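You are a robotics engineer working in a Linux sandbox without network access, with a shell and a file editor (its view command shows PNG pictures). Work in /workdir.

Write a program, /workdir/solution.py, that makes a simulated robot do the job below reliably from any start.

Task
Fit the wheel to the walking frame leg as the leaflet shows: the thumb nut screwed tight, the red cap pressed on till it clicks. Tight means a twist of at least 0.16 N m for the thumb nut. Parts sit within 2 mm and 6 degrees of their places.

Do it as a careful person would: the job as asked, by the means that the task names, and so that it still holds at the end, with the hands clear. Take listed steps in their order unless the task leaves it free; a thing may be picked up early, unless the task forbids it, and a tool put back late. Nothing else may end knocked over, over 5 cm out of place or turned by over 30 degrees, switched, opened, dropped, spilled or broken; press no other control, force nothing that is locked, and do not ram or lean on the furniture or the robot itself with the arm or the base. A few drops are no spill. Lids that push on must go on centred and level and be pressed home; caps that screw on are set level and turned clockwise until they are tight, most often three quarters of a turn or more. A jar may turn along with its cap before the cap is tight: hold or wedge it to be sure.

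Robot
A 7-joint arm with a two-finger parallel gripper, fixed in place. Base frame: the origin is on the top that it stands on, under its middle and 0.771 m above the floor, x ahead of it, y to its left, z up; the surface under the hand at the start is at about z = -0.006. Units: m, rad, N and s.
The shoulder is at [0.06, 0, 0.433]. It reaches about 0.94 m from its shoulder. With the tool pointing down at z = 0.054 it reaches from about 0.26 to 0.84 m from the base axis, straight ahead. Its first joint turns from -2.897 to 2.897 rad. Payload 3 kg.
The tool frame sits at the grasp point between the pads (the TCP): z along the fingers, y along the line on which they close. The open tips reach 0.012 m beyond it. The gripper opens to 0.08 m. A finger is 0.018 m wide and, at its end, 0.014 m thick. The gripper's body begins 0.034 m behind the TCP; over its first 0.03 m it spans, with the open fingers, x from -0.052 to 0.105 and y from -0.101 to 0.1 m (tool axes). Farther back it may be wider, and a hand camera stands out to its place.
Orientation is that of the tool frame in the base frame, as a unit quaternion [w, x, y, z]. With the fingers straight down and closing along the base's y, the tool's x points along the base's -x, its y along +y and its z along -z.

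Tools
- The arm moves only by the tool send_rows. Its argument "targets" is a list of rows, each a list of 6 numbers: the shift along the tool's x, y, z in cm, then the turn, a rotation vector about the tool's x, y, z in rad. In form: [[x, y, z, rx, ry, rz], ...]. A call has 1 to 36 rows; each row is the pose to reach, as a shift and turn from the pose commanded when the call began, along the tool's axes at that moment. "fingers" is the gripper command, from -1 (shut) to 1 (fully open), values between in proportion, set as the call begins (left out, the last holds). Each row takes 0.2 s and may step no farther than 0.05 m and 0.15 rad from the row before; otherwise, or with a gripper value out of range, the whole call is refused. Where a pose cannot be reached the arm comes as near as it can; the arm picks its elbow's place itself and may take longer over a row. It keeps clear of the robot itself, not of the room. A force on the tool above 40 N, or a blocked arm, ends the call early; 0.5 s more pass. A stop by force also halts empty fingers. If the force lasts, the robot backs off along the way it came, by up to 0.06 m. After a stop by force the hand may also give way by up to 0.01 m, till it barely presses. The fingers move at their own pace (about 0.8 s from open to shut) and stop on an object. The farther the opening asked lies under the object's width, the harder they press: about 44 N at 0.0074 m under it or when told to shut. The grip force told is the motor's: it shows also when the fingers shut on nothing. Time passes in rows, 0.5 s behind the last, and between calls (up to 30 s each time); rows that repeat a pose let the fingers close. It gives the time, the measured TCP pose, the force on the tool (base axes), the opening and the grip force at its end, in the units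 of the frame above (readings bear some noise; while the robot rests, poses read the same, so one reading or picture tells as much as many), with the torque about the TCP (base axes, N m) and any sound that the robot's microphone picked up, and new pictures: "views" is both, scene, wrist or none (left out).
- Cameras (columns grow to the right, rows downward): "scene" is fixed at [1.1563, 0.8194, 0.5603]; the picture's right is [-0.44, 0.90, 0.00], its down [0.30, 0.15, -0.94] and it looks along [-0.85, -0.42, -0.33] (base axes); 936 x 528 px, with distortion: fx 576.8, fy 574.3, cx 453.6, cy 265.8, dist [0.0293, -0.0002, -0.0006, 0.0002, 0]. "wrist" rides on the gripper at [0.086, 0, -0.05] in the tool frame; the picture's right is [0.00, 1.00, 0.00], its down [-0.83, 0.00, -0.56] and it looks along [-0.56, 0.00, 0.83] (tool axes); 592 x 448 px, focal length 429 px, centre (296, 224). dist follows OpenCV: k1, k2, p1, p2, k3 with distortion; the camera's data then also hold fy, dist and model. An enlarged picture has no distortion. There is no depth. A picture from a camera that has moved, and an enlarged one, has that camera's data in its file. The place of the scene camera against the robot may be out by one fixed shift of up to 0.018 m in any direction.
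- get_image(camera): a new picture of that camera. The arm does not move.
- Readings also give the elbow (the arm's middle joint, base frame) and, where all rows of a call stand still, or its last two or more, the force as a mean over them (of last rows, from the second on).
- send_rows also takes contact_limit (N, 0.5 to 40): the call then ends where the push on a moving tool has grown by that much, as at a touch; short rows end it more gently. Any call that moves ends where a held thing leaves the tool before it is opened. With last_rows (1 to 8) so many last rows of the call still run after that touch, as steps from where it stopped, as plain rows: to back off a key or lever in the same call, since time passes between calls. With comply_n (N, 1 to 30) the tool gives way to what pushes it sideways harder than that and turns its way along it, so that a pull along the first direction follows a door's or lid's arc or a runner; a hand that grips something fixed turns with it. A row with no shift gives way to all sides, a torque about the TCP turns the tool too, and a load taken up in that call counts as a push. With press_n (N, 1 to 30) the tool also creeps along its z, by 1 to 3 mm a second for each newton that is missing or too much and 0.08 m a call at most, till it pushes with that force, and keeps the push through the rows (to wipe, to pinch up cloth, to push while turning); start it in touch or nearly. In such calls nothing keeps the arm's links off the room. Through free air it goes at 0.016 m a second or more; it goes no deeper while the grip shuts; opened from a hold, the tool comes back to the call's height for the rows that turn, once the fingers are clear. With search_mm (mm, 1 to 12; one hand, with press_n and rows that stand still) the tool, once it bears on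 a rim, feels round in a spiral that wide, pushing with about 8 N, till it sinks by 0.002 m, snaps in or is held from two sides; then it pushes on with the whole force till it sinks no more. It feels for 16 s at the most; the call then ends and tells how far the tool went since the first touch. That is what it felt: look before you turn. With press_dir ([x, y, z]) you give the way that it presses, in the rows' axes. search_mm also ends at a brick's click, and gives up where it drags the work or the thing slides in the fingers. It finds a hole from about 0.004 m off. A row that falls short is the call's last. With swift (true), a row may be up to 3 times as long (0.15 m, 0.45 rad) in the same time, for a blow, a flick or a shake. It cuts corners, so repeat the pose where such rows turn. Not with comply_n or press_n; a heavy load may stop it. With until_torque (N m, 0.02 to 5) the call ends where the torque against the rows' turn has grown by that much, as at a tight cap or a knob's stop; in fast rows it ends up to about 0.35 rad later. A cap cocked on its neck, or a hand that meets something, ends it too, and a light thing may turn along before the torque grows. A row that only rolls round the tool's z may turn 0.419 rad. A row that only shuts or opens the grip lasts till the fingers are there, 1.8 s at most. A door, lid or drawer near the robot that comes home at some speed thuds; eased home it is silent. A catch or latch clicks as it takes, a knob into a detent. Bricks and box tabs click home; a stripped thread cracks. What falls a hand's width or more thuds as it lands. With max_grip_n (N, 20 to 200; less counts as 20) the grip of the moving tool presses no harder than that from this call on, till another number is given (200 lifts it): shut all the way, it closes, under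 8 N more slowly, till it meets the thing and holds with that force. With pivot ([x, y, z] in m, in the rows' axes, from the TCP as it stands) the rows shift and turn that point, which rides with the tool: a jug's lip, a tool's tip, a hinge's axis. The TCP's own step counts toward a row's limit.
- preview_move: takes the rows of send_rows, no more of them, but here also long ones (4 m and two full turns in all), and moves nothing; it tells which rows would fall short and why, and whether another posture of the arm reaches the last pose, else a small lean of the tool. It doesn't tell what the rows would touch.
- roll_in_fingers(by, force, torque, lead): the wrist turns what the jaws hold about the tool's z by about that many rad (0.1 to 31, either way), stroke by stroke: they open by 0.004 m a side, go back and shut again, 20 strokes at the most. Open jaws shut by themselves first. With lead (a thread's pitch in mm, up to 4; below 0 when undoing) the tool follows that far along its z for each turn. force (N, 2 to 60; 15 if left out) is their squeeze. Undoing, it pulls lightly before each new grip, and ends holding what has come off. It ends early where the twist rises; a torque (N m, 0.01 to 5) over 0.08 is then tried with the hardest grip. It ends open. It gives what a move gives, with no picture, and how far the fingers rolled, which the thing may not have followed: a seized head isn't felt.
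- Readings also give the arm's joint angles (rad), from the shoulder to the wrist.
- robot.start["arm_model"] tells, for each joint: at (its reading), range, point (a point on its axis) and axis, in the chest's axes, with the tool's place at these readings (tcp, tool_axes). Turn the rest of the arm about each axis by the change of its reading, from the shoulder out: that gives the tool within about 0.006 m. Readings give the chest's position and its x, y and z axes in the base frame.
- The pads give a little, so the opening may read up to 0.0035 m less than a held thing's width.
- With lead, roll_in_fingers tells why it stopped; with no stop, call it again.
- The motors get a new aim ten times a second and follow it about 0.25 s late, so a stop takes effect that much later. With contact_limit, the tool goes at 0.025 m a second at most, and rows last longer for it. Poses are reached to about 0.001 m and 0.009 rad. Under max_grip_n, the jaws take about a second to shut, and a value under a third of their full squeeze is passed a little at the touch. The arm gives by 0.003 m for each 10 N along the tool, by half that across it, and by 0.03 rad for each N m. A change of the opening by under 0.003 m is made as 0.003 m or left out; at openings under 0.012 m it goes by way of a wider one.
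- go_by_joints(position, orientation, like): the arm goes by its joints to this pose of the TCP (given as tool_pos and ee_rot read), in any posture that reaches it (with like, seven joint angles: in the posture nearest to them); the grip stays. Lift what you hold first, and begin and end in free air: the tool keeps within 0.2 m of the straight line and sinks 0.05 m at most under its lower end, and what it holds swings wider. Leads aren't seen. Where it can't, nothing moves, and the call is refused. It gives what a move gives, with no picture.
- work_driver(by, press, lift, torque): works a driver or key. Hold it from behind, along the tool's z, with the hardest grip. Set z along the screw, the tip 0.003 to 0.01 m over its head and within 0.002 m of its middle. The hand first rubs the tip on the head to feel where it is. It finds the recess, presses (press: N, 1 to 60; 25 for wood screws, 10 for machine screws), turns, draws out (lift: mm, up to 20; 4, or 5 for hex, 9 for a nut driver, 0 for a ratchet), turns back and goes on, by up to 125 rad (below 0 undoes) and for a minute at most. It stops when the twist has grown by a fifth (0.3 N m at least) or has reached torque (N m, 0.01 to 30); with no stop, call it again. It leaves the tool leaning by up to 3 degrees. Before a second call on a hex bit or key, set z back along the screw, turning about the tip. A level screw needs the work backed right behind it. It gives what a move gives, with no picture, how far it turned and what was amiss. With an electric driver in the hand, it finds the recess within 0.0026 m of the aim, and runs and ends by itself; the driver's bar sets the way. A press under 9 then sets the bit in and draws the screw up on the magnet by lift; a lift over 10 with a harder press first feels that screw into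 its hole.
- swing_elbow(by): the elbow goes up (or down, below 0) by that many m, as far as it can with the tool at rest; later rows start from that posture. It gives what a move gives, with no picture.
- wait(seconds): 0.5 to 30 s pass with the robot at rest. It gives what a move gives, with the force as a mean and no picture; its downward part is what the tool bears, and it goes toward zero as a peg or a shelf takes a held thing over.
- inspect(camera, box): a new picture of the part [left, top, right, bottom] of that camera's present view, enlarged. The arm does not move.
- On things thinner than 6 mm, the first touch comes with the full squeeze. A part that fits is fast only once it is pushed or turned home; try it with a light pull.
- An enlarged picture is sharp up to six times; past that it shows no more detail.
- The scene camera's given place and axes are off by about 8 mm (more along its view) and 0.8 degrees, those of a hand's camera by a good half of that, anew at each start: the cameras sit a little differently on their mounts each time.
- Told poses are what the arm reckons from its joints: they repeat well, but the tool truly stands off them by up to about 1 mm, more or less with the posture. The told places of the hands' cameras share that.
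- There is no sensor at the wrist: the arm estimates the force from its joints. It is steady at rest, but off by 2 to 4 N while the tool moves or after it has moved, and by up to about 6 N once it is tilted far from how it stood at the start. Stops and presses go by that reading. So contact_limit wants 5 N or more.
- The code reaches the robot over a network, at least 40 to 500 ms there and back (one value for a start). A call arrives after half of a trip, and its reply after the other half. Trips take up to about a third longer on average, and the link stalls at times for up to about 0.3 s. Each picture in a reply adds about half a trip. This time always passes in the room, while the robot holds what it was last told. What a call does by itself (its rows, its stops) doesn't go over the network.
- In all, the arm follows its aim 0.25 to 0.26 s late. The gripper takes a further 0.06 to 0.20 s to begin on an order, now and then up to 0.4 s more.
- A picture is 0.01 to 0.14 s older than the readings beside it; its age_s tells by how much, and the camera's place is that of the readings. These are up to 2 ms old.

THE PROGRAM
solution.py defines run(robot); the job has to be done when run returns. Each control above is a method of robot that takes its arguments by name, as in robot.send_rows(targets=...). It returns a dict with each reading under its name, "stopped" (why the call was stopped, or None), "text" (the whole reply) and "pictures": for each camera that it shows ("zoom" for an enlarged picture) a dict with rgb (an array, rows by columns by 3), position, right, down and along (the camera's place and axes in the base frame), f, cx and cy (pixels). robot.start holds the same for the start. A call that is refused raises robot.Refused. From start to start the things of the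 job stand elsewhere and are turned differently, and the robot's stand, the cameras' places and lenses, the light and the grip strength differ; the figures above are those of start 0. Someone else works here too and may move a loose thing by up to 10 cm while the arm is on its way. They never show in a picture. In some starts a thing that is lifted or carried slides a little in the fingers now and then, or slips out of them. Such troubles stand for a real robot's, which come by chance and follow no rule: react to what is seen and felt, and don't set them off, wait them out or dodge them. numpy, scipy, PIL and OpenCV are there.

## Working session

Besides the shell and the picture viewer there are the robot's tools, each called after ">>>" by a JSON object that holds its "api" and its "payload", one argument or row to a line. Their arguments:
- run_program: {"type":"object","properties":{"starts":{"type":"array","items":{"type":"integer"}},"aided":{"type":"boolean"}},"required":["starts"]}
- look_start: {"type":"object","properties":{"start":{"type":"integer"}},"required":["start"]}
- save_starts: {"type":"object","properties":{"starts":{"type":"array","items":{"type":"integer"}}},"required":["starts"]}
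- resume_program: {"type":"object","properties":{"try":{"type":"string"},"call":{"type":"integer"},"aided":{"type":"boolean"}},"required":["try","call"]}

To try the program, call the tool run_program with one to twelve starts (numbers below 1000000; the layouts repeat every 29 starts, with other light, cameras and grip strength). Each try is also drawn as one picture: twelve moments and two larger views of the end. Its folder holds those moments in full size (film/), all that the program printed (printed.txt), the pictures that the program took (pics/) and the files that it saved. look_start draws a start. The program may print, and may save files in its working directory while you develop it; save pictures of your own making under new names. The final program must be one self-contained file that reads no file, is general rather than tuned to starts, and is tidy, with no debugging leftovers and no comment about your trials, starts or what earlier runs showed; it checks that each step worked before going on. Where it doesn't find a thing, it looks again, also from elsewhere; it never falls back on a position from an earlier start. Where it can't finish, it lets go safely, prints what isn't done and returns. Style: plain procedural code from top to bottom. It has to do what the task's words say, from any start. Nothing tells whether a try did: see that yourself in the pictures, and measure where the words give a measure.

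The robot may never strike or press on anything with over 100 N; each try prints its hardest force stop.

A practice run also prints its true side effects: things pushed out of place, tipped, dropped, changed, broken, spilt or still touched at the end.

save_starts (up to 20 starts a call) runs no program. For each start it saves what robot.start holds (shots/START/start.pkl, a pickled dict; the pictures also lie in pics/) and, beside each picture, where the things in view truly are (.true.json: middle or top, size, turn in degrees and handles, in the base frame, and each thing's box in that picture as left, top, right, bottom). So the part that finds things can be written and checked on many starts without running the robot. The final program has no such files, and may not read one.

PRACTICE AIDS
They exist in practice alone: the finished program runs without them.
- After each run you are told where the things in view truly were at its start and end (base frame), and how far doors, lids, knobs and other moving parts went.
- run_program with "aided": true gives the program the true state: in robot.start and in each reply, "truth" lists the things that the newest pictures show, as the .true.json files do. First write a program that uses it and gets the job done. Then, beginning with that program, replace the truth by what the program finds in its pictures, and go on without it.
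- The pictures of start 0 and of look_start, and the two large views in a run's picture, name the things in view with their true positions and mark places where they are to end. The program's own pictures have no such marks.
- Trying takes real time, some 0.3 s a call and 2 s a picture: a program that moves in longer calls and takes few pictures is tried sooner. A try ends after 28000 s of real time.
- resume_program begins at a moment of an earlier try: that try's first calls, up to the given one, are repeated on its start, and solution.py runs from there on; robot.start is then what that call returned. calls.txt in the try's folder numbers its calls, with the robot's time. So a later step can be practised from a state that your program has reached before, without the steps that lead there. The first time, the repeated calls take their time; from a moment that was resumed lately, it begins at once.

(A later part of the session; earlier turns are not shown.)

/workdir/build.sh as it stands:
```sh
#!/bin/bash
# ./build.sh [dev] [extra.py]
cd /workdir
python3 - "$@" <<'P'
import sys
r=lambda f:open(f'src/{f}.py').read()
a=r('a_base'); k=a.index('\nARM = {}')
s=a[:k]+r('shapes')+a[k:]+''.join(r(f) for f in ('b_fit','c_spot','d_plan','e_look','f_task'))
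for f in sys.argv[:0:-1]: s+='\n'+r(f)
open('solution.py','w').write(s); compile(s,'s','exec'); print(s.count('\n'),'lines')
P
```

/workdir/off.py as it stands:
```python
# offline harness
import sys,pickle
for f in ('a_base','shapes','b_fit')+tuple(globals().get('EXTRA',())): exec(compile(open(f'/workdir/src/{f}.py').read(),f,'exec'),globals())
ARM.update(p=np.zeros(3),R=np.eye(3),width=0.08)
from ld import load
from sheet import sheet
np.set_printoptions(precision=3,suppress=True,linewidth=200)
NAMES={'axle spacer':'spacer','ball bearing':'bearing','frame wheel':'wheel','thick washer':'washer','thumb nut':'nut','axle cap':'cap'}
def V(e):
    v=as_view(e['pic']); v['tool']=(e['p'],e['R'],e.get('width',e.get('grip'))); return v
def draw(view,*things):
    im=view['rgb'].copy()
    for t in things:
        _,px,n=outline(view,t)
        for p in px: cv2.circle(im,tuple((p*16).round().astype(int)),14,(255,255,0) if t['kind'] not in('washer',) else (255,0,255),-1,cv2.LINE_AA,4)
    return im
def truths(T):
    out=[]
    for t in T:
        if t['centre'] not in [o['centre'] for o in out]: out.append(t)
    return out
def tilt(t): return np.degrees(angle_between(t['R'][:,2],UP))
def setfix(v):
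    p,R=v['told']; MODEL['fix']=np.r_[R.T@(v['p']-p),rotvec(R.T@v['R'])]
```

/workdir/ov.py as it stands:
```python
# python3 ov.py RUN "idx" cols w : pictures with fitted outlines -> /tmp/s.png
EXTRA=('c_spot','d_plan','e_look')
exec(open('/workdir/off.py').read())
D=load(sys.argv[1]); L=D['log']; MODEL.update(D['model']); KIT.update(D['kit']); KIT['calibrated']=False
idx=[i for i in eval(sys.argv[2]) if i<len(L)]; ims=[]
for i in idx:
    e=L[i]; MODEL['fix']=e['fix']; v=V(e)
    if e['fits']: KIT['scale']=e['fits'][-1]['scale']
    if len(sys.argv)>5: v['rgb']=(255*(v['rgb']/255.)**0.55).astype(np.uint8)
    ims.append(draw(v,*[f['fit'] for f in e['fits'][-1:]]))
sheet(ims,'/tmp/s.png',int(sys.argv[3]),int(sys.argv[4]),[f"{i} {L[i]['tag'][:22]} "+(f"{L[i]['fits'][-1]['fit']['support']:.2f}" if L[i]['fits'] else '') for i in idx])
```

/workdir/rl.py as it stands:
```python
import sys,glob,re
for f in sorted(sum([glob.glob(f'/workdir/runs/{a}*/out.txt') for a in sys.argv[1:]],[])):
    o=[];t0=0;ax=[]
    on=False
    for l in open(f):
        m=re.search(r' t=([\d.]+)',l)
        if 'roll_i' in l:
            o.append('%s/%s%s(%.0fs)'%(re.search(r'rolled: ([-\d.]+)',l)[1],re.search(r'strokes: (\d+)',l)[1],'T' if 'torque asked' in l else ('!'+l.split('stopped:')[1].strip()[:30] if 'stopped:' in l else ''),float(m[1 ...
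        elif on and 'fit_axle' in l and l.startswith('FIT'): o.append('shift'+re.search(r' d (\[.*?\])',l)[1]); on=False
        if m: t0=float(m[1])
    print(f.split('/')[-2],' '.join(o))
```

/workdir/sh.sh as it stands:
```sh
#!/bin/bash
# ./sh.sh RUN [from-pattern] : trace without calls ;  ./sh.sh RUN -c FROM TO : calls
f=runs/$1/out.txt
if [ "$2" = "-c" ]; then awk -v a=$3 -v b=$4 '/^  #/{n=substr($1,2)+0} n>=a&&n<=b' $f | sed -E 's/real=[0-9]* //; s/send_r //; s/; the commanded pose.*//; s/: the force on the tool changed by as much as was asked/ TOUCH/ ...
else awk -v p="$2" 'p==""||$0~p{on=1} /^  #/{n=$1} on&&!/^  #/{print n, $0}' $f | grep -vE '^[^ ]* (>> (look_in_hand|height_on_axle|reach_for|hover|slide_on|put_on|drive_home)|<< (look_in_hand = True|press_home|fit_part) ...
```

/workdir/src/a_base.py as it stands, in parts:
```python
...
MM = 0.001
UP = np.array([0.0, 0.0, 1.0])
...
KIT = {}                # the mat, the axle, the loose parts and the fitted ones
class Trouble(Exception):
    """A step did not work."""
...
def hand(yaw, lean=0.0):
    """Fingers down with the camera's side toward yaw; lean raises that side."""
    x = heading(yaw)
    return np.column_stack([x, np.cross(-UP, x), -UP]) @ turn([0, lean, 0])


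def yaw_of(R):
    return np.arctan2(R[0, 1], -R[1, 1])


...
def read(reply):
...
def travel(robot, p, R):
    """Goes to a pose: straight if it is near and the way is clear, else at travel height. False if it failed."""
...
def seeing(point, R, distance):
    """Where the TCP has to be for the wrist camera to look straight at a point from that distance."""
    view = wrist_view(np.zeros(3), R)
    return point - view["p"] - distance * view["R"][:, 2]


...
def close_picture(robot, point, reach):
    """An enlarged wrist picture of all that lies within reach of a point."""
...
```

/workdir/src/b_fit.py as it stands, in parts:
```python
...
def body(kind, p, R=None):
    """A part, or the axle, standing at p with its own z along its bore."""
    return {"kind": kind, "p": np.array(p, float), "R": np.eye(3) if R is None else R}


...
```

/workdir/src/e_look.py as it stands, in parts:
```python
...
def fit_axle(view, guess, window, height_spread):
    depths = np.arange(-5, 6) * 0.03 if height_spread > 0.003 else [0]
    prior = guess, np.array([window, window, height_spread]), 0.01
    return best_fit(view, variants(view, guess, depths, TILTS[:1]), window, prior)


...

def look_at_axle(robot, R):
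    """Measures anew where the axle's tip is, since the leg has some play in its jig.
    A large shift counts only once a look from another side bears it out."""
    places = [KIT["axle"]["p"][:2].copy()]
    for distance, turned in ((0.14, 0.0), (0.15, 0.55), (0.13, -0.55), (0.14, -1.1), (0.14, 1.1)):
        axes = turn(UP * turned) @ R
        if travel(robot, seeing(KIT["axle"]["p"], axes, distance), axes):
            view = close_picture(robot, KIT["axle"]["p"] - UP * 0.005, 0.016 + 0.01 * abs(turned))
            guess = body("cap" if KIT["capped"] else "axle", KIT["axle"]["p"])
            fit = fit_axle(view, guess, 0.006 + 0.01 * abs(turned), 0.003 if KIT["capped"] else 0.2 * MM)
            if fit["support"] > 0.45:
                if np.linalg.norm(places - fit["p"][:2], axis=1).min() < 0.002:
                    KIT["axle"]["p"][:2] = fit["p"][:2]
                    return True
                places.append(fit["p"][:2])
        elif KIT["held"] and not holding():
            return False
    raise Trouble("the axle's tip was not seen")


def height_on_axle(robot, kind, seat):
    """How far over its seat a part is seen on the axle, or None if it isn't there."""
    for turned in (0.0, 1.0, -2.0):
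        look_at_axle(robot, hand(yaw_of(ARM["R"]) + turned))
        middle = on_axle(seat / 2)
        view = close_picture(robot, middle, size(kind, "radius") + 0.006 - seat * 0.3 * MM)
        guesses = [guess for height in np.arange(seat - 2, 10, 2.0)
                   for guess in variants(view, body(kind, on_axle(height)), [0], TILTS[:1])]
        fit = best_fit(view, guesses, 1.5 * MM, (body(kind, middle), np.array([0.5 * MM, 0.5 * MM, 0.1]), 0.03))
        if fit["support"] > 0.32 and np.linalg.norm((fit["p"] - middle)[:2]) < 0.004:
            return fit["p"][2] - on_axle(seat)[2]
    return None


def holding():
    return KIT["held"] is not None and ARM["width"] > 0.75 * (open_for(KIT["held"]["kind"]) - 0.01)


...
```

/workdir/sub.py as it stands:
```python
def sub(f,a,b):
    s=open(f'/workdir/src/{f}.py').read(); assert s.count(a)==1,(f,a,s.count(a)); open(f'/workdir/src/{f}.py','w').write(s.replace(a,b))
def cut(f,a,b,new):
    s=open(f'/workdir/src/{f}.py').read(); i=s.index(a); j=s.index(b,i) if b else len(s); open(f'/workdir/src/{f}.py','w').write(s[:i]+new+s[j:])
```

```bash
cd /workdir; python3 sm.py 025; python3 rl.py 025; ./sh.sh 025_start103 -c 104 121 | cut -c1-200; n=$(grep -c " picture " runs/025_start103/out.txt); python3 ov.py 025_start103 "range($n-6,$n)" 3 500
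```

```text
69: see_a | spa#52 low(25 height_on spacer 0.52) h-1.7 | bea#77 h24.2 press h0.3 | whe#139 h-0.4 | bea#174 h7.6 press h0.1 | was#229 h-0.1 | nut#248 h9.2 screw h0.2 | cap#289 #309 SNAP h0.4
71: see_a | spa#53 h0.2 | bea#80 h23.6 press h-0.0 | whe#138 h-0.3 | bea#174 put_d h7.3 press h0.4 | was#247 h-0.1 | nut#268 h8.0 screw h0.2 | cap#309 #332 SNAP h0.3
74: see_a | spa#51 h0.7 | bea#82 #91 LEFT lost #95pick=F #105 LEFT lost #109pick=F h24.9 press h-0.2 | whe#170 put_d #209 LEFT lost #214pick=F h-0.2 | bea#250 h17.0 press h-0.2 | was#304 h-0.3 | nut#327 put_d h9.7 screw h0.5 | cap#382 #403 SNAP h0.6
76: see_a | spa#54 #68 LEFT lost #72pick=F low(29 height_on spacer 0.55) h-0.1 | bea#95 h33.4 press h-0.1 | whe#154 put_d put_d h-0.5 | bea#227 h13.0 press h-0.6 | was#282 h-0.3 | nut#303 h8.5 screw h-0.3 | cap#342 #366 SNAP h-0.2
77: see_a | spa#52 low(25 height_on spacer 0.53) h0.5 | bea#79 h26.8 press h0.4 | whe#133 put_d h-0.0 | bea#189 h6.8 press h0.1 | was#245 h-0.2 | nut#264 h9.4 screw h0.6 | cap#304 #321 SNAP h1.0
89: see_a | spa#51 h-1.3 | bea#77 h27.7 press h0.2 | whe#131 h-0.1 | bea#164 h7.3 press h0.1 | was#214 h-0.6 | nut#235 h9.2 screw h0.4 | cap#276 #299 SNAP h0.4
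98: see_a | spa#54 h0.3 | bea#80 h24.4 press h0.2 | whe#140 h-0.3 | bea#179 h6.6 press h-0.2 | was#237 h-0.1 | nut#259 h9.3 screw h0.4 | cap#301 #327 SNAP h0.2
103: see_a | spa#51 h0.5 | bea#80 h24.2 press
025_start103 
025_start69 19.024/7(66s) 15.708/6(63s) 5.445/4T(37s) 0.035/2T(12s) shift[1.1, 1.2, 0.0]
025_start71 19.199/7(67s) 14.87/7T(71s) 0.035/2T(13s) shift[-1.0, 0.8, 0.0]
025_start74 18.675/7(66s) 15.708/6(63s) 5.445/4T(37s) 0.035/2T(12s) shift[-0.8, -0.2, 0.0]
025_start76 17.802/7(66s) 16.581/6(63s) 1.466/3T(24s) 0.035/2T(12s) shift[-0.8, -0.9, 0.0]
025_start77 19.024/7(65s) 15.708/6(63s) 3.211/4T(35s) 0.035/2T(13s) shift[-0.0, 0.2, 0.0]
025_start89 18.5/7(68s) 15.882/6(63s) 3.648/4T(35s) 0.035/2T(12s) shift[-0.2, -0.0, 0.0]
025_start98 19.024/7(67s) 15.708/6(65s) 5.445/4T(38s) 0.035/2T(13s) shift[0.4, 0.8, 0.0]
  #104 move<push<slide_on<put_on_axle t=130.6 [0.0876, 0.6115, 0.098] F [-1.2, 1.9, 13.1] Mz 0.18 w 0.0232 {'lim': 20.1} 
  #105 move<push<slide_on<put_on_axle t=131.8 [0.0876, 0.6114, 0.0922] F [-1.7, 0.2, 12.9] Mz 0.11 w 0.0232 {'lim': 20.0} 
  #106 move<push<slide_on<put_on_axle t=133.1 [0.0877, 0.6114, 0.0863] F [-0.9, 0.4, 13.1] Mz 0.19 w 0.0232 {'lim': 20.2} 
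  #107 move<push<slide_on<put_on_axle t=134.3 [0.0874, 0.6115, 0.0799] F [0.7, 0.8, 14.4] Mz 0.07 w 0.0232 {'lim': 20.0} 
  #108 move<push<slide_on<put_on_axle t=135.6 [0.0877, 0.6118, 0.0737] F [0.2, -1.9, 13.0] Mz 0.09 w 0.0232 {'lim': 18.7} 
  #109 move<push<slide_on<put_on_axle t=136.6 [0.0879, 0.6106, 0.0736] F [-0.3, -2.4, 0.7] Mz 0.06 w 0.0232 {} 
<< slide_on = True
  #110 set_jaws<put_on_axle<fit_part t=137.9 [0.0879, 0.6106, 0.0736] F [-0.1, -1.9, 0.2] Mz 0.1 w 0.0334 {'fingers': -0.16} 
  #111 move<withdraw<put_on_axle<fit_part t=139.5 [0.0882, 0.6109, 0.138] F [-2.3, 0.2, -0.5] Mz -0.15 w 0.0334 {} 
<< put_on_axle = True
>> drive_home bearing -63.7
>> height_on_axle bearing -63.7
  #112 move<travel<look_at_axle<height_on_axle t=140.4 [0.091, 0.6135, 0.1674] F [-0.6, 0.4, -1.7] Mz 0.05 w 0.0334 {} 
  #113 picture 30 close_picture<look_at_axle<height_on_axle<drive_home
FIT pic 30 fit_axle<look_at_axle<height_on_axle axle sup 0.76 p [0.0875 0.6101 0.1027] tilt 0.2 d [0.2, -1.5, 0.0]  cpu 0.0
  #114 picture 31 close_picture<height_on_axle<drive_home<fit_part
FIT pic 31 height_on_axle<drive_home<fit_part bearing sup 0.75 p [0.0877 0.6102 0.0636] tilt 0.9 d [0.2, 0.1, -7.5]  cpu 0.2
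<< height_on_axle = 0.02417
>> press_home bearing -63.7 0.02417 30
  #115 set_jaws<press_home<drive_home<fit_part t=142.6 [0.0909, 0.6137, 0.1673] F [-0.5, 0.1, -1.4] Mz 0.04 w 0.0133 {'fingers': -0.668} 
  #116 move<travel<look_at_axle<press_home t=145.4 [0.1307, 0.6311, 0.135] F [-1.0, 0.9, -0.2] Mz 0.28 w 0.0133 {} 
  #117 picture 32 close_picture<look_at_axle<press_home<drive_home
FIT pic 32 fit_axle<look_at_axle<press_home axle sup 0.56 p [0.0921 0.6132 0.1028] tilt 0.2 d [4.6, 3.1, 0.0]  cpu 0.0
  #118 move<travel<look_at_axle<press_home t=147.4 [0.1382, 0.6039, 0.1437] F [-1.6, 1.6, 2.5] Mz 0.08 w 0.0133 {} 
  #119 picture 33 close_picture<look_at_axle<press_home<drive_home
FIT pic 33 fit_axle<look_at_axle<press_home axle sup 0.61 p [0.0929 0.6101 0.1027] tilt 0.1 d [5.4, -0.0, 0.0]  cpu 0.0
>> let_go
  #120 set_jaws<let_go t=148.9 [0.1382, 0.6039, 0.1436] F [-1.9, 1.1, 2.1] Mz 0.0 w 0.0304 {'fingers': -0.25} 
  #121 move<let_go t=150.5 [0.1384, 0.6042, 0.2158] F [-2.0, 0.5, 1.3] Mz 0.18 w 0.0304 {} 
<< let_go = None
```

View /tmp/s.png

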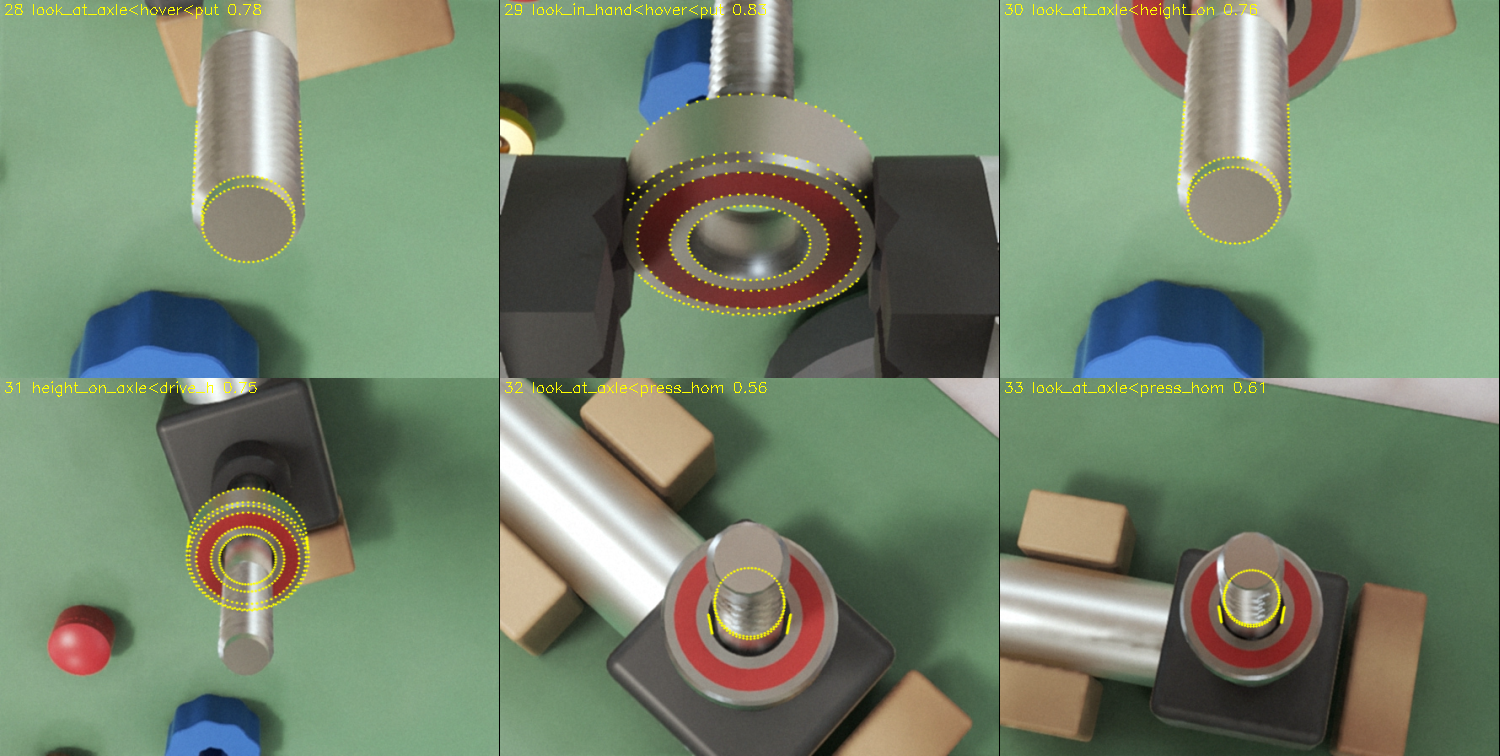

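```bash
cd /workdir && python3 - <<'P'
exec(open('/workdir/sub.py').read())
cut('e_look','def look_at_axle(robot, R):','def height_on_axle(','''def look_at_axle(robot, R):
    """Measures anew where the axle's tip is, since the leg has some play in its jig. A large shift counts
    only once a second look bears it out. Seen from steeply above, the end of the thread can pass for
    the tip, so a leaning hand looks only close by."""
    places = [KIT["axle"]["p"][:2].copy()]
    looks = [(R, 0.002 if R[2, 0] > 0.3 else 0.006)]
    looks += [(hand(yaw_of(R) + turned), 0.006 + 0.01 * abs(turned)) for turned in (0.5, -0.5, -1.0, 1.0, 2.0)]
    for axes, window in looks:
        if travel(robot, seeing(KIT["axle"]["p"], axes, 0.14), axes):
            view = close_picture(robot, KIT["axle"]["p"] - UP * 0.005, max(0.016, window + 0.01))
            guess = body("cap" if KIT["capped"] else "axle", KIT["axle"]["p"])
            fit = fit_axle(view, guess, window, 0.003 if KIT["capped"] else 0.2 * MM)
            if fit["support"] > 0.45:
                if np.linalg.norm(places - fit["p"][:2], axis=1).min() < 0.002:
                    KIT["axle"]["p"][:2] = fit["p"][:2]
                    return True
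                places.append(fit["p"][:2])
        elif KIT["held"] and not holding():
            return False
    raise Trouble("the axle's tip was not seen")


''')
P
./build.sh dev; grep -h "fit_axle<look_at_axle<press_home" runs/02[0135]*/out.txt | awk '{print $7}' | sort -n | head -8 | tr '\n' ' '; echo; grep -h "fit_axle<look_at_axle<hover" runs/02[0135]*/out.txt | awk '{print $7}' | sort -n | head -8 | tr '\n' ' '
```

```text
1532 lines
0.56 0.58 0.61 0.67 0.67 0.69 0.73 0.73 
0.70 0.70 0.72 0.72 0.72 0.73 0.73 0.74 
```

>>> {"api": "run_program", "payload": {
  "starts": [103,87,88,90,91,92,93,94,95,96]
}}

```text
start 103: the program ran to its end; ended at 294 s after 227 calls; force stops 0; side effects: none; picture: runs/026_start103/film.png
truly, at the start (base frame, m): walking frame leg middle [0.056, 0.487, 0.049], turned 75.0 degrees; axle spacer middle [0.186, 0.529, 0.001], turned -89.0 degrees; ball bearing middle [0.162, 0.462, -0.001], turned 55.0 degrees; frame wheel middle [0.188, 0.815, 0.012], turned 143.0 degrees; ball bearing middle [0.122, 0.369, -0.001], turned 75.0 degrees; thick washer middle [0.209, 0.679, 0.005], turned 75.0 degrees; thumb nut middle [0.152, 0.692, 0.003], turned 158.0 degrees; axle cap middle [0.165, 0.637, 0.003], turned -162.0 degrees
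truly, at the end (base frame, m): walking frame leg middle [0.055, 0.486, 0.049], turned 75.0 degrees; ball bearing middle [0.089, 0.611, 0.039], turned 60.0 degrees; frame wheel middle [0.088, 0.611, 0.054], turned 142.0 degrees; ball bearing middle [0.097, 0.582, 0.062], turned 88.0 degrees; thick washer middle [0.209, 0.679, 0.005], turned 75.0 degrees; thumb nut middle [0.152, 0.692, 0.003], turned 158.0 degrees; axle cap middle [0.199, 0.72, 0.003], turned -162.0 degrees; crusher lever middle [-0.087, 0.686, 0.136], turned to 80.0 degrees (shut 0.0, open 80.0); wheel jig middle [0.121, 0.604, 0.005], turned 75.0 degrees; tablet crusher middle [-0.069, 0.757, 0.025], turned 165.0 degrees; right hearing aid middle [-0.179, 0.614, 0.001], turned 75.0 degrees; hearing aid dish middle [-0.185, 0.591, -0.001], turned 75.0 degrees; left hearing aid middle [-0.19, 0.57, 0.001], turned 75.0 degrees; tablet middle [0.053, 0.906, -0.002], turned 165.0 degrees; comb middle [-0.158, 0.419, -0.006], turned 73.0 degrees; tablet middle [0.014, 0.917, -0.002], turned 165.0 degrees
truly, parts that move: crusher lever turns from 0 (shut) to 80 (open) degrees: 80 at the start, 80 to 80 on the way, 80 at the end; sunday lid turns from 0 (shut) to 115 (open) degrees: -0 at the start, -0 to -0 on the way, -0 at the end; top hearing drawer slides from 0 (shut) to 380 (open) mm: 37 at the start, 37 to 37 on the way, 37 at the end
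Not done: the hand finds no room to take the bearing. Still to fit: bearing, washer, nut, cap.

start 87: the program ran to its end; ended at 628 s after 328 calls; force stops 0; side effects: none; picture: runs/026_start87/film.png
truly, at the start (base frame, m): walking frame leg middle [0.19, 0.33, 0.051], turned 51.0 degrees; axle spacer middle [0.328, 0.276, 0.002], turned 38.0 degrees; ball bearing middle [0.259, 0.263, 0.002], turned -92.0 degrees; frame wheel middle [0.443, 0.624, 0.015], turned -35.0 degrees; ball bearing middle [0.3, 0.232, 0.0], turned 43.0 degrees; thick washer middle [0.408, 0.441, 0.007], turned 51.0 degrees; thumb nut middle [0.393, 0.366, 0.005], turned 123.0 degrees; axle cap middle [0.49, 0.504, 0.005], turned -29.0 degrees; crusher lever middle [0.142, 0.571, 0.138], turned to 80.0 degrees (shut 0.0, open 80.0); right hearing aid middle [0.029, 0.543, 0.003], turned 51.0 degrees; left hearing aid middle [0.0, 0.507, 0.003], turned 51.0 degrees; hearing aid dish middle [0.014, 0.525, 0.001], turned 51.0 degrees; hearing aid dryer start button middle [-0.061, 0.681, 0.052], slid to -0.0 (shut 0.0, open 0.003); rechargeable battery middle [0.014, 0.667, 0.019], turned 141.0 degrees; rechargeable battery middle [0.033, 0.69, 0.019], turned 141.0 degrees; tablet crusher middle [0.188, 0.628, 0.027], turned 141.0 degrees
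truly, at the end (base frame, m): walking frame leg middle [0.189, 0.329, 0.051], turned 51.0 degrees; frame wheel middle [0.271, 0.43, 0.056], turned -36.0 degrees; ball bearing middle [0.271, 0.43, 0.071], turned 41.0 degrees; thumb nut middle [0.271, 0.43, 0.088], turned -169.0 degrees; axle cap middle [0.271, 0.43, 0.103], turned -29.0 degrees; crusher lever middle [0.142, 0.571, 0.138], turned to 80.0 degrees (shut 0.0, open 80.0); wheel jig middle [0.297, 0.41, 0.007], turned 51.0 degrees; tablet crusher middle [0.188, 0.628, 0.027], turned 141.0 degrees; right hearing aid middle [0.029, 0.543, 0.003], turned 51.0 degrees; hearing aid dish middle [0.014, 0.525, 0.001], turned 51.0 degrees; tablet middle [0.361, 0.713, 0.001], turned 141.0 degrees; tablet middle [0.33, 0.738, 0.001], turned 141.0 degrees; comb middle [-0.033, 0.357, -0.003], turned 49.0 degrees; sunday lid middle [0.229, 0.77, 0.018], turned to -0.0 degrees (shut 0.0, open 115.0); tablet middle [0.39, 0.747, 0.001], turned 141.0 degrees; rechargeable battery middle [0.014, 0.667, 0.019], turned 141.0 degrees
truly, parts that move: crusher lever turns from 0 (shut) to 80 (open) degrees: 80 at the start, 80 to 80 on the way, 80 at the end; hearing aid dryer start button slides from 0 (shut) to 3 (open) mm: -0 at the start, -0 to -0 on the way, -0 at the end; top hearing drawer slides from 0 (shut) to 380 (open) mm: 47 at the start, 47 to 47 on the way, 47 at the end; top tablet drawer slides from 0 (shut) to 380 (open) mm: 59.3 at the start, 59.3 to 59.3 on the way, 59.3 at the end; monday lid turns from 0 (shut) to 115 (open) degrees: -0 at the start, -0 to -0 on the way, -0 at the end; sunday lid turns from 0 (shut) to 115 (open) degrees: -0 at the start, -0 to -0 on the way, -0 at the end
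Done: the wheel is fitted, the nut is tight and the cap has clicked on.

start 88: the program ran to its end; ended at 598 s after 341 calls; force stops 0; side effects: none; picture: runs/026_start88/film.png
truly, at the start (base frame, m): walking frame leg middle [0.394, 0.029, 0.05], turned -4.0 degrees; axle spacer middle [0.496, -0.094, 0.001], turned -55.0 degrees; ball bearing middle [0.341, -0.082, -0.001], turned 161.0 degrees; frame wheel middle [0.782, -0.003, 0.013], turned 8.0 degrees; ball bearing middle [0.287, -0.06, -0.001], turned -4.0 degrees; thick washer middle [0.615, -0.09, 0.005], turned -4.0 degrees; thumb nut middle [0.614, -0.001, 0.003], turned 162.0 degrees; axle cap middle [0.674, -0.122, 0.003], turned 122.0 degrees
truly, at the end (base frame, m): walking frame leg middle [0.391, 0.029, 0.05], turned -4.0 degrees; frame wheel middle [0.523, 0.02, 0.055], turned 8.0 degrees; ball bearing middle [0.524, 0.019, 0.071], turned -2.0 degrees; thumb nut middle [0.523, 0.02, 0.087], turned 167.0 degrees; axle cap middle [0.523, 0.02, 0.103], turned 122.0 degrees; crusher lever middle [0.567, 0.204, 0.136], turned to 80.0 degrees (shut 0.0, open 80.0); wheel jig middle [0.524, -0.015, 0.005], turned -4.0 degrees; tablet crusher middle [0.641, 0.199, 0.025], turned 86.0 degrees; tablet middle [0.809, 0.105, -0.002], turned 86.0 degrees; tablet middle [0.812, 0.145, -0.002], turned 86.0 degrees; sunday lid middle [0.781, 0.246, 0.015], turned to -0.0 degrees (shut 0.0, open 115.0); tablet middle [0.854, 0.102, -0.002], turned 86.0 degrees; rechargeable battery middle [0.573, 0.364, 0.017], turned 86.0 degrees; rechargeable battery middle [0.603, 0.362, 0.017], turned 86.0 degrees; tablet counting tray middle [0.855, 0.122, -0.003], turned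 -4.0 degrees; monday lid middle [0.809, 0.244, 0.015], turned to -0.0 degrees (shut 0.0, open 115.0)
truly, parts that move: crusher lever turns from 0 (shut) to 80 (open) degrees: 80 at the start, 80 to 80 on the way, 80 at the end; sunday lid turns from 0 (shut) to 115 (open) degrees: -0 at the start, -0 to -0 on the way, -0 at the end; monday lid turns from 0 (shut) to 115 (open) degrees: -0 at the start, -0 to -0 on the way, -0 at the end; tuesday lid turns from 0 (shut) to 115 (open) degrees: -0 at the start, -0 to -0 on the way, -0 at the end; wednesday lid turns from 0 (shut) to 115 (open) degrees: -0 at the start, -0 to -0 on the way, -0 at the end; top hearing drawer slides from 0 (shut) to 380 (open) mm: 47 at the start, 47 to 47 on the way, 47 at the end; top tablet drawer slides from 0 (shut) to 380 (open) mm: 28.5 at the start, 28.5 to 28.5 on the way, 28.5 at the end; middle tablet drawer slides from 0 (shut) to 380 (open) mm: 0 at the start, 0 to 0 on the way, 0 at the end
Done: the wheel is fitted, the nut is tight and the cap has clicked on.

start 90: the program ran to its end; ended at 638 s after 382 calls; force stops 0; side effects: none; picture: runs/026_start90/film.png
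truly, at the start (base frame, m): walking frame leg middle [0.152, 0.355, 0.049], turned 56.0 degrees; axle spacer middle [0.294, 0.341, 0.002], turned -9.0 degrees; ball bearing middle [0.228, 0.201, -0.004], turned -25.0 degrees; frame wheel middle [0.452, 0.608, 0.013], turned -22.0 degrees; ball bearing middle [0.246, 0.246, 0.0], turned 123.0 degrees; thick washer middle [0.358, 0.485, 0.006], turned 56.0 degrees; thumb nut middle [0.28, 0.523, 0.004], turned -112.0 degrees; axle cap middle [0.29, 0.451, 0.004], turned 174.0 degrees; crusher lever middle [0.081, 0.589, 0.137], turned to 80.0 degrees (shut 0.0, open 80.0); wheel jig middle [0.251, 0.444, 0.006], turned 56.0 degrees; hearing aid dish middle [-0.042, 0.531, 0.0], turned 56.0 degrees; tablet crusher middle [0.122, 0.65, 0.026], turned 146.0 degrees; comb middle [-0.073, 0.359, -0.005], turned 54.0 degrees; toothbrush middle [-0.145, 0.394, 0.001], turned 60.0 degrees; rechargeable battery middle [-0.056, 0.672, 0.018], turned 146.0 degrees; rechargeable battery middle [-0.039, 0.697, 0.018], turned 146.0 degrees
truly, at the end (base frame, m): walking frame leg middle [0.152, 0.353, 0.049], turned 56.0 degrees; ball bearing middle [0.223, 0.46, 0.069], turned -25.0 degrees; frame wheel middle [0.223, 0.46, 0.054], turned -22.0 degrees; thumb nut middle [0.223, 0.46, 0.085], turned 39.0 degrees; axle cap middle [0.223, 0.46, 0.101], turned 163.0 degrees; crusher lever middle [0.081, 0.589, 0.137], turned to 80.0 degrees (shut 0.0, open 80.0); wheel jig middle [0.251, 0.444, 0.006], turned 56.0 degrees; tablet crusher middle [0.122, 0.65, 0.026], turned 146.0 degrees; hearing aid dish middle [-0.042, 0.531, 0.0], turned 56.0 degrees; tablet middle [0.285, 0.751, -0.001], turned 146.0 degrees; tablet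 middle [0.252, 0.773, -0.001], turned 146.0 degrees; comb middle [-0.073, 0.359, -0.005], turned 54.0 degrees; sunday lid middle [0.148, 0.796, 0.016], turned to -0.0 degrees (shut 0.0, open 115.0); tablet middle [0.31, 0.789, -0.001], turned 146.0 degrees; rechargeable battery middle [-0.056, 0.672, 0.018], turned 146.0 degrees; rechargeable battery middle [-0.039, 0.697, 0.018], turned 146.0 degrees
truly, parts that move: crusher lever turns from 0 (shut) to 80 (open) degrees: 80 at the start, 80 to 80 on the way, 80 at the end; sunday lid turns from 0 (shut) to 115 (open) degrees: -0 at the start, -0 to -0 on the way, -0 at the end; top hearing drawer slides from 0 (shut) to 380 (open) mm: 0 at the start, 0 to 0 on the way, 0 at the end; top tablet drawer slides from 0 (shut) to 380 (open) mm: 0 at the start, 0 to 0 on the way, 0 at the end
Done: the wheel is fitted, the nut is tight and the cap has clicked on.

start 91: the program ran to its end; ended at 661 s after 351 calls; force stops 1, the hardest at 40 N; side effects: none; picture: runs/026_start91/film.png
truly, at the start (base frame, m): walking frame leg middle [0.364, 0.019, 0.051], turned -11.0 degrees; axle spacer middle [0.514, 0.056, 0.001], turned 113.0 degrees; ball bearing middle [0.301, -0.107, -0.001], turned 158.0 degrees; frame wheel middle [0.724, -0.063, 0.013], turned -11.0 degrees; ball bearing middle [0.309, 0.122, -0.005], turned -98.0 degrees; thick washer middle [0.576, -0.126, 0.005], turned -11.0 degrees; thumb nut middle [0.667, -0.152, 0.003], turned 143.0 degrees; axle cap middle [0.621, -0.061, 0.002], turned 7.0 degrees; wheel jig middle [0.491, -0.04, 0.005], turned -11.0 degrees; crusher lever middle [0.558, 0.173, 0.135], turned to 80.0 degrees (shut 0.0, open 80.0);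 tablet crusher middle [0.63, 0.16, 0.024], turned 79.0 degrees; tablet middle [0.788, 0.049, -0.002], turned 79.0 degrees; tablet middle [0.795, 0.089, -0.002], turned 79.0 degrees; tablet middle [0.832, 0.041, -0.002], turned 79.0 degrees; tablet counting tray middle [0.836, 0.061, -0.004], turned -11.0 degrees
truly, at the end (base frame, m): walking frame leg middle [0.364, 0.019, 0.051], turned -11.0 degrees; frame wheel middle [0.497, -0.006, 0.056], turned -10.0 degrees; ball bearing middle [0.498, -0.006, 0.072], turned -91.0 degrees; thumb nut middle [0.497, -0.006, 0.089], turned 73.0 degrees; axle cap middle [0.497, -0.006, 0.106], turned 3.0 degrees; crusher lever middle [0.558, 0.173, 0.135], turned to 80.0 degrees (shut 0.0, open 80.0); wheel jig middle [0.492, -0.04, 0.005], turned -11.0 degrees; tablet crusher middle [0.63, 0.16, 0.024], turned 79.0 degrees; hearing aid dish middle [0.456, 0.264, -0.002], turned -11.0 degrees; left hearing aid middle [0.434, 0.268, 0.0], turned -11.0 degrees; tablet middle [0.788, 0.049, -0.002], turned 79.0 degrees; tablet middle [0.795, 0.089, -0.002], turned 79.0 degrees; comb middle [0.286, 0.224, -0.006], turned 167.0 degrees; sunday lid middle [0.775, 0.193, 0.014], turned to -0.0 degrees (shut 0.0, open 115.0); rechargeable battery middle [0.581, 0.332, 0.016], turned 79.0 degrees; tablet middle [0.832, 0.041, -0.002], turned 79.0 degrees
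truly, parts that move: crusher lever turns from 0 (shut) to 80 (open) degrees: 80 at the start, 80 to 80 on the way, 80 at the end; top hearing drawer slides from 0 (shut) to 380 (open) mm: 0 at the start, 0 to 0 on the way, 0 at the end; top tablet drawer slides from 0 (shut) to 380 (open) mm: 61.4 at the start, 61.4 to 61.4 on the way, 61.4 at the end; saturday lid turns from 0 (shut) to 115 (open) degrees: -0 at the start, -0 to -0 on the way, -0 at the end; friday lid turns from 0 (shut) to 115 (open) degrees: -0 at the start, -0 to -0 on the way, -0 at the end; thursday lid turns from 0 (shut) to 115 (open) degrees: -0 at the start, -0 to -0 on the way, -0 at the end; wednesday lid turns from 0 (shut) to 115 (open) degrees: -0 at the start, -0 to -0 on the way, -0 at the end; tuesday lid turns from 0 (shut) to 115 (open) degrees: -0 at the start, -0 to -0 on the way, -0 at the end
Done: the wheel is fitted, the nut is tight and the cap has clicked on.

start 92: the program ran to its end; ended at 569 s after 347 calls; force stops 0; side effects: none; picture: runs/026_start92/film.png
truly, at the start (base frame, m): walking frame leg middle [0.121, -0.385, 0.052], turned -82.0 degrees; axle spacer middle [0.005, -0.504, 0.002], turned -80.0 degrees; ball bearing middle [0.017, -0.399, 0.0], turned 108.0 degrees; frame wheel middle [0.096, -0.768, 0.014], turned -96.0 degrees; ball bearing middle [0.011, -0.299, 0.0], turned -82.0 degrees; thick washer middle [0.05, -0.629, 0.006], turned -82.0 degrees; thumb nut middle [0.005, -0.567, 0.004], turned 156.0 degrees; axle cap middle [0.142, -0.592, 0.004], turned 26.0 degrees; wheel jig middle [0.105, -0.523, 0.006], turned -82.0 degrees; crusher lever middle [0.328, -0.52, 0.136], turned to 80.0 degrees (shut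 0.0, open 80.0)
truly, at the end (base frame, m): walking frame leg middle [0.12, -0.382, 0.052], turned -82.0 degrees; frame wheel middle [0.138, -0.515, 0.057], turned -96.0 degrees; ball bearing middle [0.137, -0.515, 0.072], turned -73.0 degrees; thumb nut middle [0.138, -0.515, 0.089], turned -23.0 degrees; axle cap middle [0.138, -0.515, 0.105], turned 40.0 degrees; crusher lever middle [0.328, -0.52, 0.136], turned to 80.0 degrees (shut 0.0, open 80.0); wheel jig middle [0.105, -0.523, 0.006], turned -82.0 degrees; tablet crusher middle [0.338, -0.592, 0.025], turned 8.0 degrees; hearing aid dish middle [0.382, -0.395, -0.001], turned -82.0 degrees; left hearing aid middle [0.379, -0.372, 0.001], turned -82.0 degrees; tablet middle [0.282, -0.776, -0.001], turned 8.0 degrees; tablet middle [0.322, -0.771, -0.001], turned 8.0 degrees; comb middle [0.292, -0.245, -0.005], turned -84.0 degrees; sunday lid middle [0.414, -0.719, 0.016], turned to -0.0 degrees (shut 0.0, open 115.0); tablet middle [0.288, -0.821, -0.001], turned 8.0 degrees; rechargeable battery middle [0.486, -0.492, 0.017], turned 8.0 degrees
truly, parts that move: crusher lever turns from 0 (shut) to 80 (open) degrees: 80 at the start, 80 to 80 on the way, 80 at the end; top hearing drawer slides from 0 (shut) to 380 (open) mm: 0 at the start, 0 to 0 on the way, 0 at the end; top tablet drawer slides from 0 (shut) to 380 (open) mm: 0 at the start, 0 to 0 on the way, 0 at the end; sunday lid turns from 0 (shut) to 115 (open) degrees: -0 at the start, -0 to -0 on the way, -0 at the end
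Done: the wheel is fitted, the nut is tight and the cap has clicked on.

start 93: the program ran to its end; ended at 624 s after 316 calls; force stops 0; side effects: none; picture: runs/026_start93/film.png
truly, at the start (base frame, m): walking frame leg middle [0.29, 0.121, 0.051], turned 13.0 degrees; axle spacer middle [0.384, 0.054, 0.003], turned -106.0 degrees; ball bearing middle [0.291, -0.035, -0.002], turned -9.0 degrees; frame wheel middle [0.712, 0.14, 0.014], turned -22.0 degrees; ball bearing middle [0.34, -0.015, 0.0], turned -57.0 degrees; thick washer middle [0.53, 0.076, 0.007], turned 13.0 degrees; thumb nut middle [0.567, 0.251, 0.005], turned -1.0 degrees; axle cap middle [0.583, 0.185, 0.005], turned 112.0 degrees; wheel jig middle [0.423, 0.119, 0.007], turned 13.0 degrees
truly, at the end (base frame, m): walking frame leg middle [0.29, 0.12, 0.051], turned 13.0 degrees; ball bearing middle [0.415, 0.151, 0.071], turned -8.0 degrees; frame wheel middle [0.415, 0.15, 0.056], turned -21.0 degrees; thumb nut middle [0.415, 0.15, 0.087], turned -36.0 degrees; axle cap middle [0.415, 0.15, 0.103], turned 112.0 degrees; crusher lever middle [0.397, 0.341, 0.138], turned to 80.0 degrees (shut 0.0, open 80.0); wheel jig middle [0.423, 0.119, 0.007], turned 13.0 degrees; tablet crusher middle [0.469, 0.358, 0.027], turned 103.0 degrees; hearing aid dish middle [0.268, 0.382, 0.001], turned 13.0 degrees; left hearing aid middle [0.246, 0.376, 0.003], turned 13.0 degrees; tablet middle [0.658, 0.321, 0.0], turned 103.0 degrees; tablet middle [0.648, 0.359, 0.0], turned 103.0 degrees; sunday lid middle [0.587, 0.446, 0.017], turned to -0.0 degrees (shut 0.0, open 115.0); comb middle [0.128, 0.276, -0.004], turned 11.0 degrees; tablet middle [0.701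, 0.331, 0.0], turned 103.0 degrees; rechargeable battery middle [0.354, 0.495, 0.019], turned 103.0 degrees
truly, parts that move: crusher lever turns from 0 (shut) to 80 (open) degrees: 80 at the start, 80 to 80 on the way, 80 at the end; sunday lid turns from 0 (shut) to 115 (open) degrees: -0 at the start, -0 to -0 on the way, -0 at the end; top hearing drawer slides from 0 (shut) to 380 (open) mm: 0 at the start, 0 to 0 on the way, 0 at the end; top tablet drawer slides from 0 (shut) to 380 (open) mm: 0 at the start, 0 to 0 on the way, 0 at the end
Done: the wheel is fitted, the nut is tight and the cap has clicked on.

start 94: the program ran to its end; ended at 664 s after 342 calls; force stops 0; side effects: none; picture: runs/026_start94/film.png
truly, at the start (base frame, m): walking frame leg middle [0.214, 0.242, 0.049], turned 35.0 degrees; axle spacer middle [0.328, 0.251, 0.0], turned -39.0 degrees; ball bearing middle [0.255, 0.125, -0.002], turned 140.0 degrees; frame wheel middle [0.584, 0.473, 0.012], turned 154.0 degrees; ball bearing middle [0.281, 0.093, -0.006], turned -153.0 degrees; thick washer middle [0.462, 0.293, 0.004], turned 35.0 degrees; thumb nut middle [0.412, 0.315, 0.002], turned 36.0 degrees; axle cap middle [0.521, 0.289, 0.001], turned 82.0 degrees; wheel jig middle [0.343, 0.292, 0.004], turned 35.0 degrees
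truly, at the end (base frame, m): walking frame leg middle [0.213, 0.241, 0.049], turned 35.0 degrees; frame wheel middle [0.322, 0.319, 0.054], turned 154.0 degrees; ball bearing middle [0.322, 0.319, 0.07], turned -152.0 degrees; thumb nut middle [0.322, 0.319, 0.087], turned -57.0 degrees; axle cap middle [0.322, 0.319, 0.103], turned 81.0 degrees; crusher lever middle [0.235, 0.488, 0.134], turned to 80.0 degrees (shut 0.0, open 80.0); wheel jig middle [0.343, 0.292, 0.004], turned 35.0 degrees; tablet crusher middle [0.295, 0.531, 0.023], turned 125.0 degrees; right hearing aid middle [0.119, 0.491, -0.001], turned 35.0 degrees; hearing aid dish middle [0.1, 0.478, -0.003], turned 35.0 degrees; tablet middle [0.484, 0.567, -0.003], turned 125.0 degrees; tablet middle [0.461, 0.6, -0.003], turned 125.0 degrees; comb middle [0.01, 0.328, -0.007], turned 33.0 degrees; sunday lid middle [0.372, 0.658, 0.014], turned to -0.0 degrees (shut 0.0, open 115.0); tablet middle [0.521, 0.594, -0.003], turned 125.0 degrees; rechargeable battery middle [0.137, 0.615, 0.015], turned 125.0 degrees
truly, parts that move: crusher lever turns from 0 (shut) to 80 (open) degrees: 80 at the start, 80 to 80 on the way, 80 at the end; top hearing drawer slides from 0 (shut) to 380 (open) mm: 46.6 at the start, 46.6 to 46.6 on the way, 46.6 at the end; top tablet drawer slides from 0 (shut) to 380 (open) mm: 0 at the start, 0 to 0 on the way, 0 at the end; sunday lid turns from 0 (shut) to 115 (open) degrees: -0 at the start, -0 to -0 on the way, -0 at the end
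Done: the wheel is fitted, the nut is tight and the cap has clicked on.

start 95: the program ran to its end; ended at 538 s after 345 calls; force stops 0; side effects: none; picture: runs/026_start95/film.png
truly, at the start (base frame, m): walking frame leg middle [0.071, -0.32, 0.047], turned -86.0 degrees; axle spacer middle [-0.008, -0.406, 0.001], turned 41.0 degrees; ball bearing middle [-0.061, -0.334, -0.001], turned 80.0 degrees; frame wheel middle [0.031, -0.671, 0.012], turned 26.0 degrees; ball bearing middle [-0.08, -0.28, -0.005], turned -35.0 degrees; thick washer middle [-0.011, -0.545, 0.004], turned -86.0 degrees; thumb nut middle [0.109, -0.532, 0.003], turned 91.0 degrees; axle cap middle [0.129, -0.605, 0.002], turned -17.0 degrees; crusher lever middle [0.27, -0.46, 0.135], turned to 80.0 degrees (shut 0.0, open 80.0); right hearing aid middle [0.334, -0.362, 0.0], turned -86.0 degrees; left hearing aid middle [0.331, -0.316, 0.0], turned -86.0 degrees; hearing aid dish middle [0.332, -0.339, -0.002], turned -86.0 degrees; hearing aid dryer start button middle [0.494, -0.401, 0.049], slid to -0.0 (shut 0.0, open 0.003); rechargeable battery middle [0.429, -0.442, 0.016], turned 4.0 degrees; rechargeable battery middle [0.431, -0.472, 0.016], turned 4.0 degrees; ultraviolet sanitiser start button middle [0.462, -0.199, 0.049], slid to -0.0 (shut 0.0, open 0.003)
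truly, at the end (base frame, m): walking frame leg middle [0.07, -0.314, 0.047], turned -86.0 degrees; frame wheel middle [0.078, -0.441, 0.052], turned 26.0 degrees; ball bearing middle [0.078, -0.441, 0.067], turned -21.0 degrees; thumb nut middle [0.078, -0.441, 0.083], turned -119.0 degrees; axle cap middle [0.078, -0.441, 0.099], turned -17.0 degrees; crusher lever middle [0.27, -0.46, 0.135], turned to 80.0 degrees (shut 0.0, open 80.0); wheel jig middle [0.047, -0.448, 0.004], turned -86.0 degrees; tablet crusher middle [0.275, -0.533, 0.024], turned 4.0 degrees; right hearing aid middle [0.334, -0.362, 0.0], turned -86.0 degrees; hearing aid dish middle [0.332, -0.339, -0.002], turned -86.0 degrees; left hearing aid middle [0.331, -0.316, 0.0], turned -86.0 degrees; tablet middle [0.208, -0.713, -0.002], turned 4.0 degrees; tablet middle [0.247, -0.71, -0.002], turned 4.0 degrees; comb middle [0.251, -0.184, -0.006], turned -88.0 degrees; sunday lid middle [0.343, -0.665, 0.015], turned to -0.0 degrees (shut 0.0, open 115.0); rechargeable battery middle [0.429, -0.442, 0.016], turned 4.0 degrees
truly, parts that move: crusher lever turns from 0 (shut) to 80 (open) degrees: 80 at the start, 80 to 80 on the way, 80 at the end; hearing aid dryer start button slides from 0 (shut) to 3 (open) mm: -0 at the start, -0 to -0 on the way, -0 at the end; ultraviolet sanitiser start button slides from 0 (shut) to 3 (open) mm: -0 at the start, -0 to -0 on the way, -0 at the end; sunday lid turns from 0 (shut) to 115 (open) degrees: -0 at the start, -0 to -0 on the way, -0 at the end; top hearing drawer slides from 0 (shut) to 380 (open) mm: 64.3 at the start, 64.3 to 64.3 on the way, 64.3 at the end; top tablet drawer slides from 0 (shut) to 380 (open) mm: 0 at the start,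 0 to 0 on the way, 0 at the end
Done: the wheel is fitted, the nut is tight and the cap has clicked on.

start 96: the program ran to its end; ended at 600 s after 353 calls; force stops 0; side effects: none; picture: runs/026_start96/film.png
truly, at the start (base frame, m): walking frame leg middle [0.061, 0.393, 0.052], turned 75.0 degrees; axle spacer middle [0.21, 0.491, 0.004], turned 3.0 degrees; ball bearing middle [0.145, 0.339, 0.002], turned 75.0 degrees; frame wheel middle [0.208, 0.755, 0.015], turned -90.0 degrees; ball bearing middle [0.193, 0.323, 0.0], turned 4.0 degrees; thick washer middle [0.215, 0.586, 0.008], turned 75.0 degrees; thumb nut middle [0.131, 0.644, 0.006], turned 155.0 degrees; axle cap middle [0.114, 0.561, 0.005], turned -55.0 degrees; wheel jig middle [0.126, 0.511, 0.008], turned 75.0 degrees
truly, at the end (base frame, m): walking frame leg middle [0.06, 0.391, 0.052], turned 75.0 degrees; frame wheel middle [0.093, 0.517, 0.057], turned -90.0 degrees; ball bearing middle [0.093, 0.518, 0.072], turned 2.0 degrees; thumb nut middle [0.094, 0.517, 0.088], turned -54.0 degrees; axle cap middle [0.094, 0.517, 0.104], turned -147.0 degrees; crusher lever middle [-0.082, 0.593, 0.138], turned to 80.0 degrees (shut 0.0, open 80.0); wheel jig middle [0.126, 0.511, 0.008], turned 75.0 degrees; tablet crusher middle [-0.063, 0.664, 0.027], turned 165.0 degrees; hearing aid dish middle [-0.179, 0.498, 0.001], turned 75.0 degrees; tablet middle [0.059, 0.813, 0.001], turned 165.0 degrees; tablet middle [0.02, 0.823, 0.001], turned 165.0 degrees; comb middle [-0.152, 0.326, -0.003], turned 73.0 degrees; sunday lid middle [-0.085, 0.81, 0.018], turned to -0.0 degrees (shut 0.0, open 115.0); tablet middle [0.071, 0.856, 0.001], turned 165.0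 degrees; rechargeable battery middle [-0.238, 0.627, 0.019], turned 165.0 degrees; rechargeable battery middle [-0.23, 0.656, 0.019], turned 165.0 degrees
truly, parts that move: crusher lever turns from 0 (shut) to 80 (open) degrees: 80 at the start, 80 to 80 on the way, 80 at the end; sunday lid turns from 0 (shut) to 115 (open) degrees: -0 at the start, -0 to -0 on the way, -0 at the end; top hearing drawer slides from 0 (shut) to 380 (open) mm: 52.5 at the start, 52.5 to 52.5 on the way, 52.5 at the end; top tablet drawer slides from 0 (shut) to 380 (open) mm: 0 at the start, 0 to 0 on the way, 0 at the end
Done: the wheel is fitted, the nut is tight and the cap has clicked on.
```

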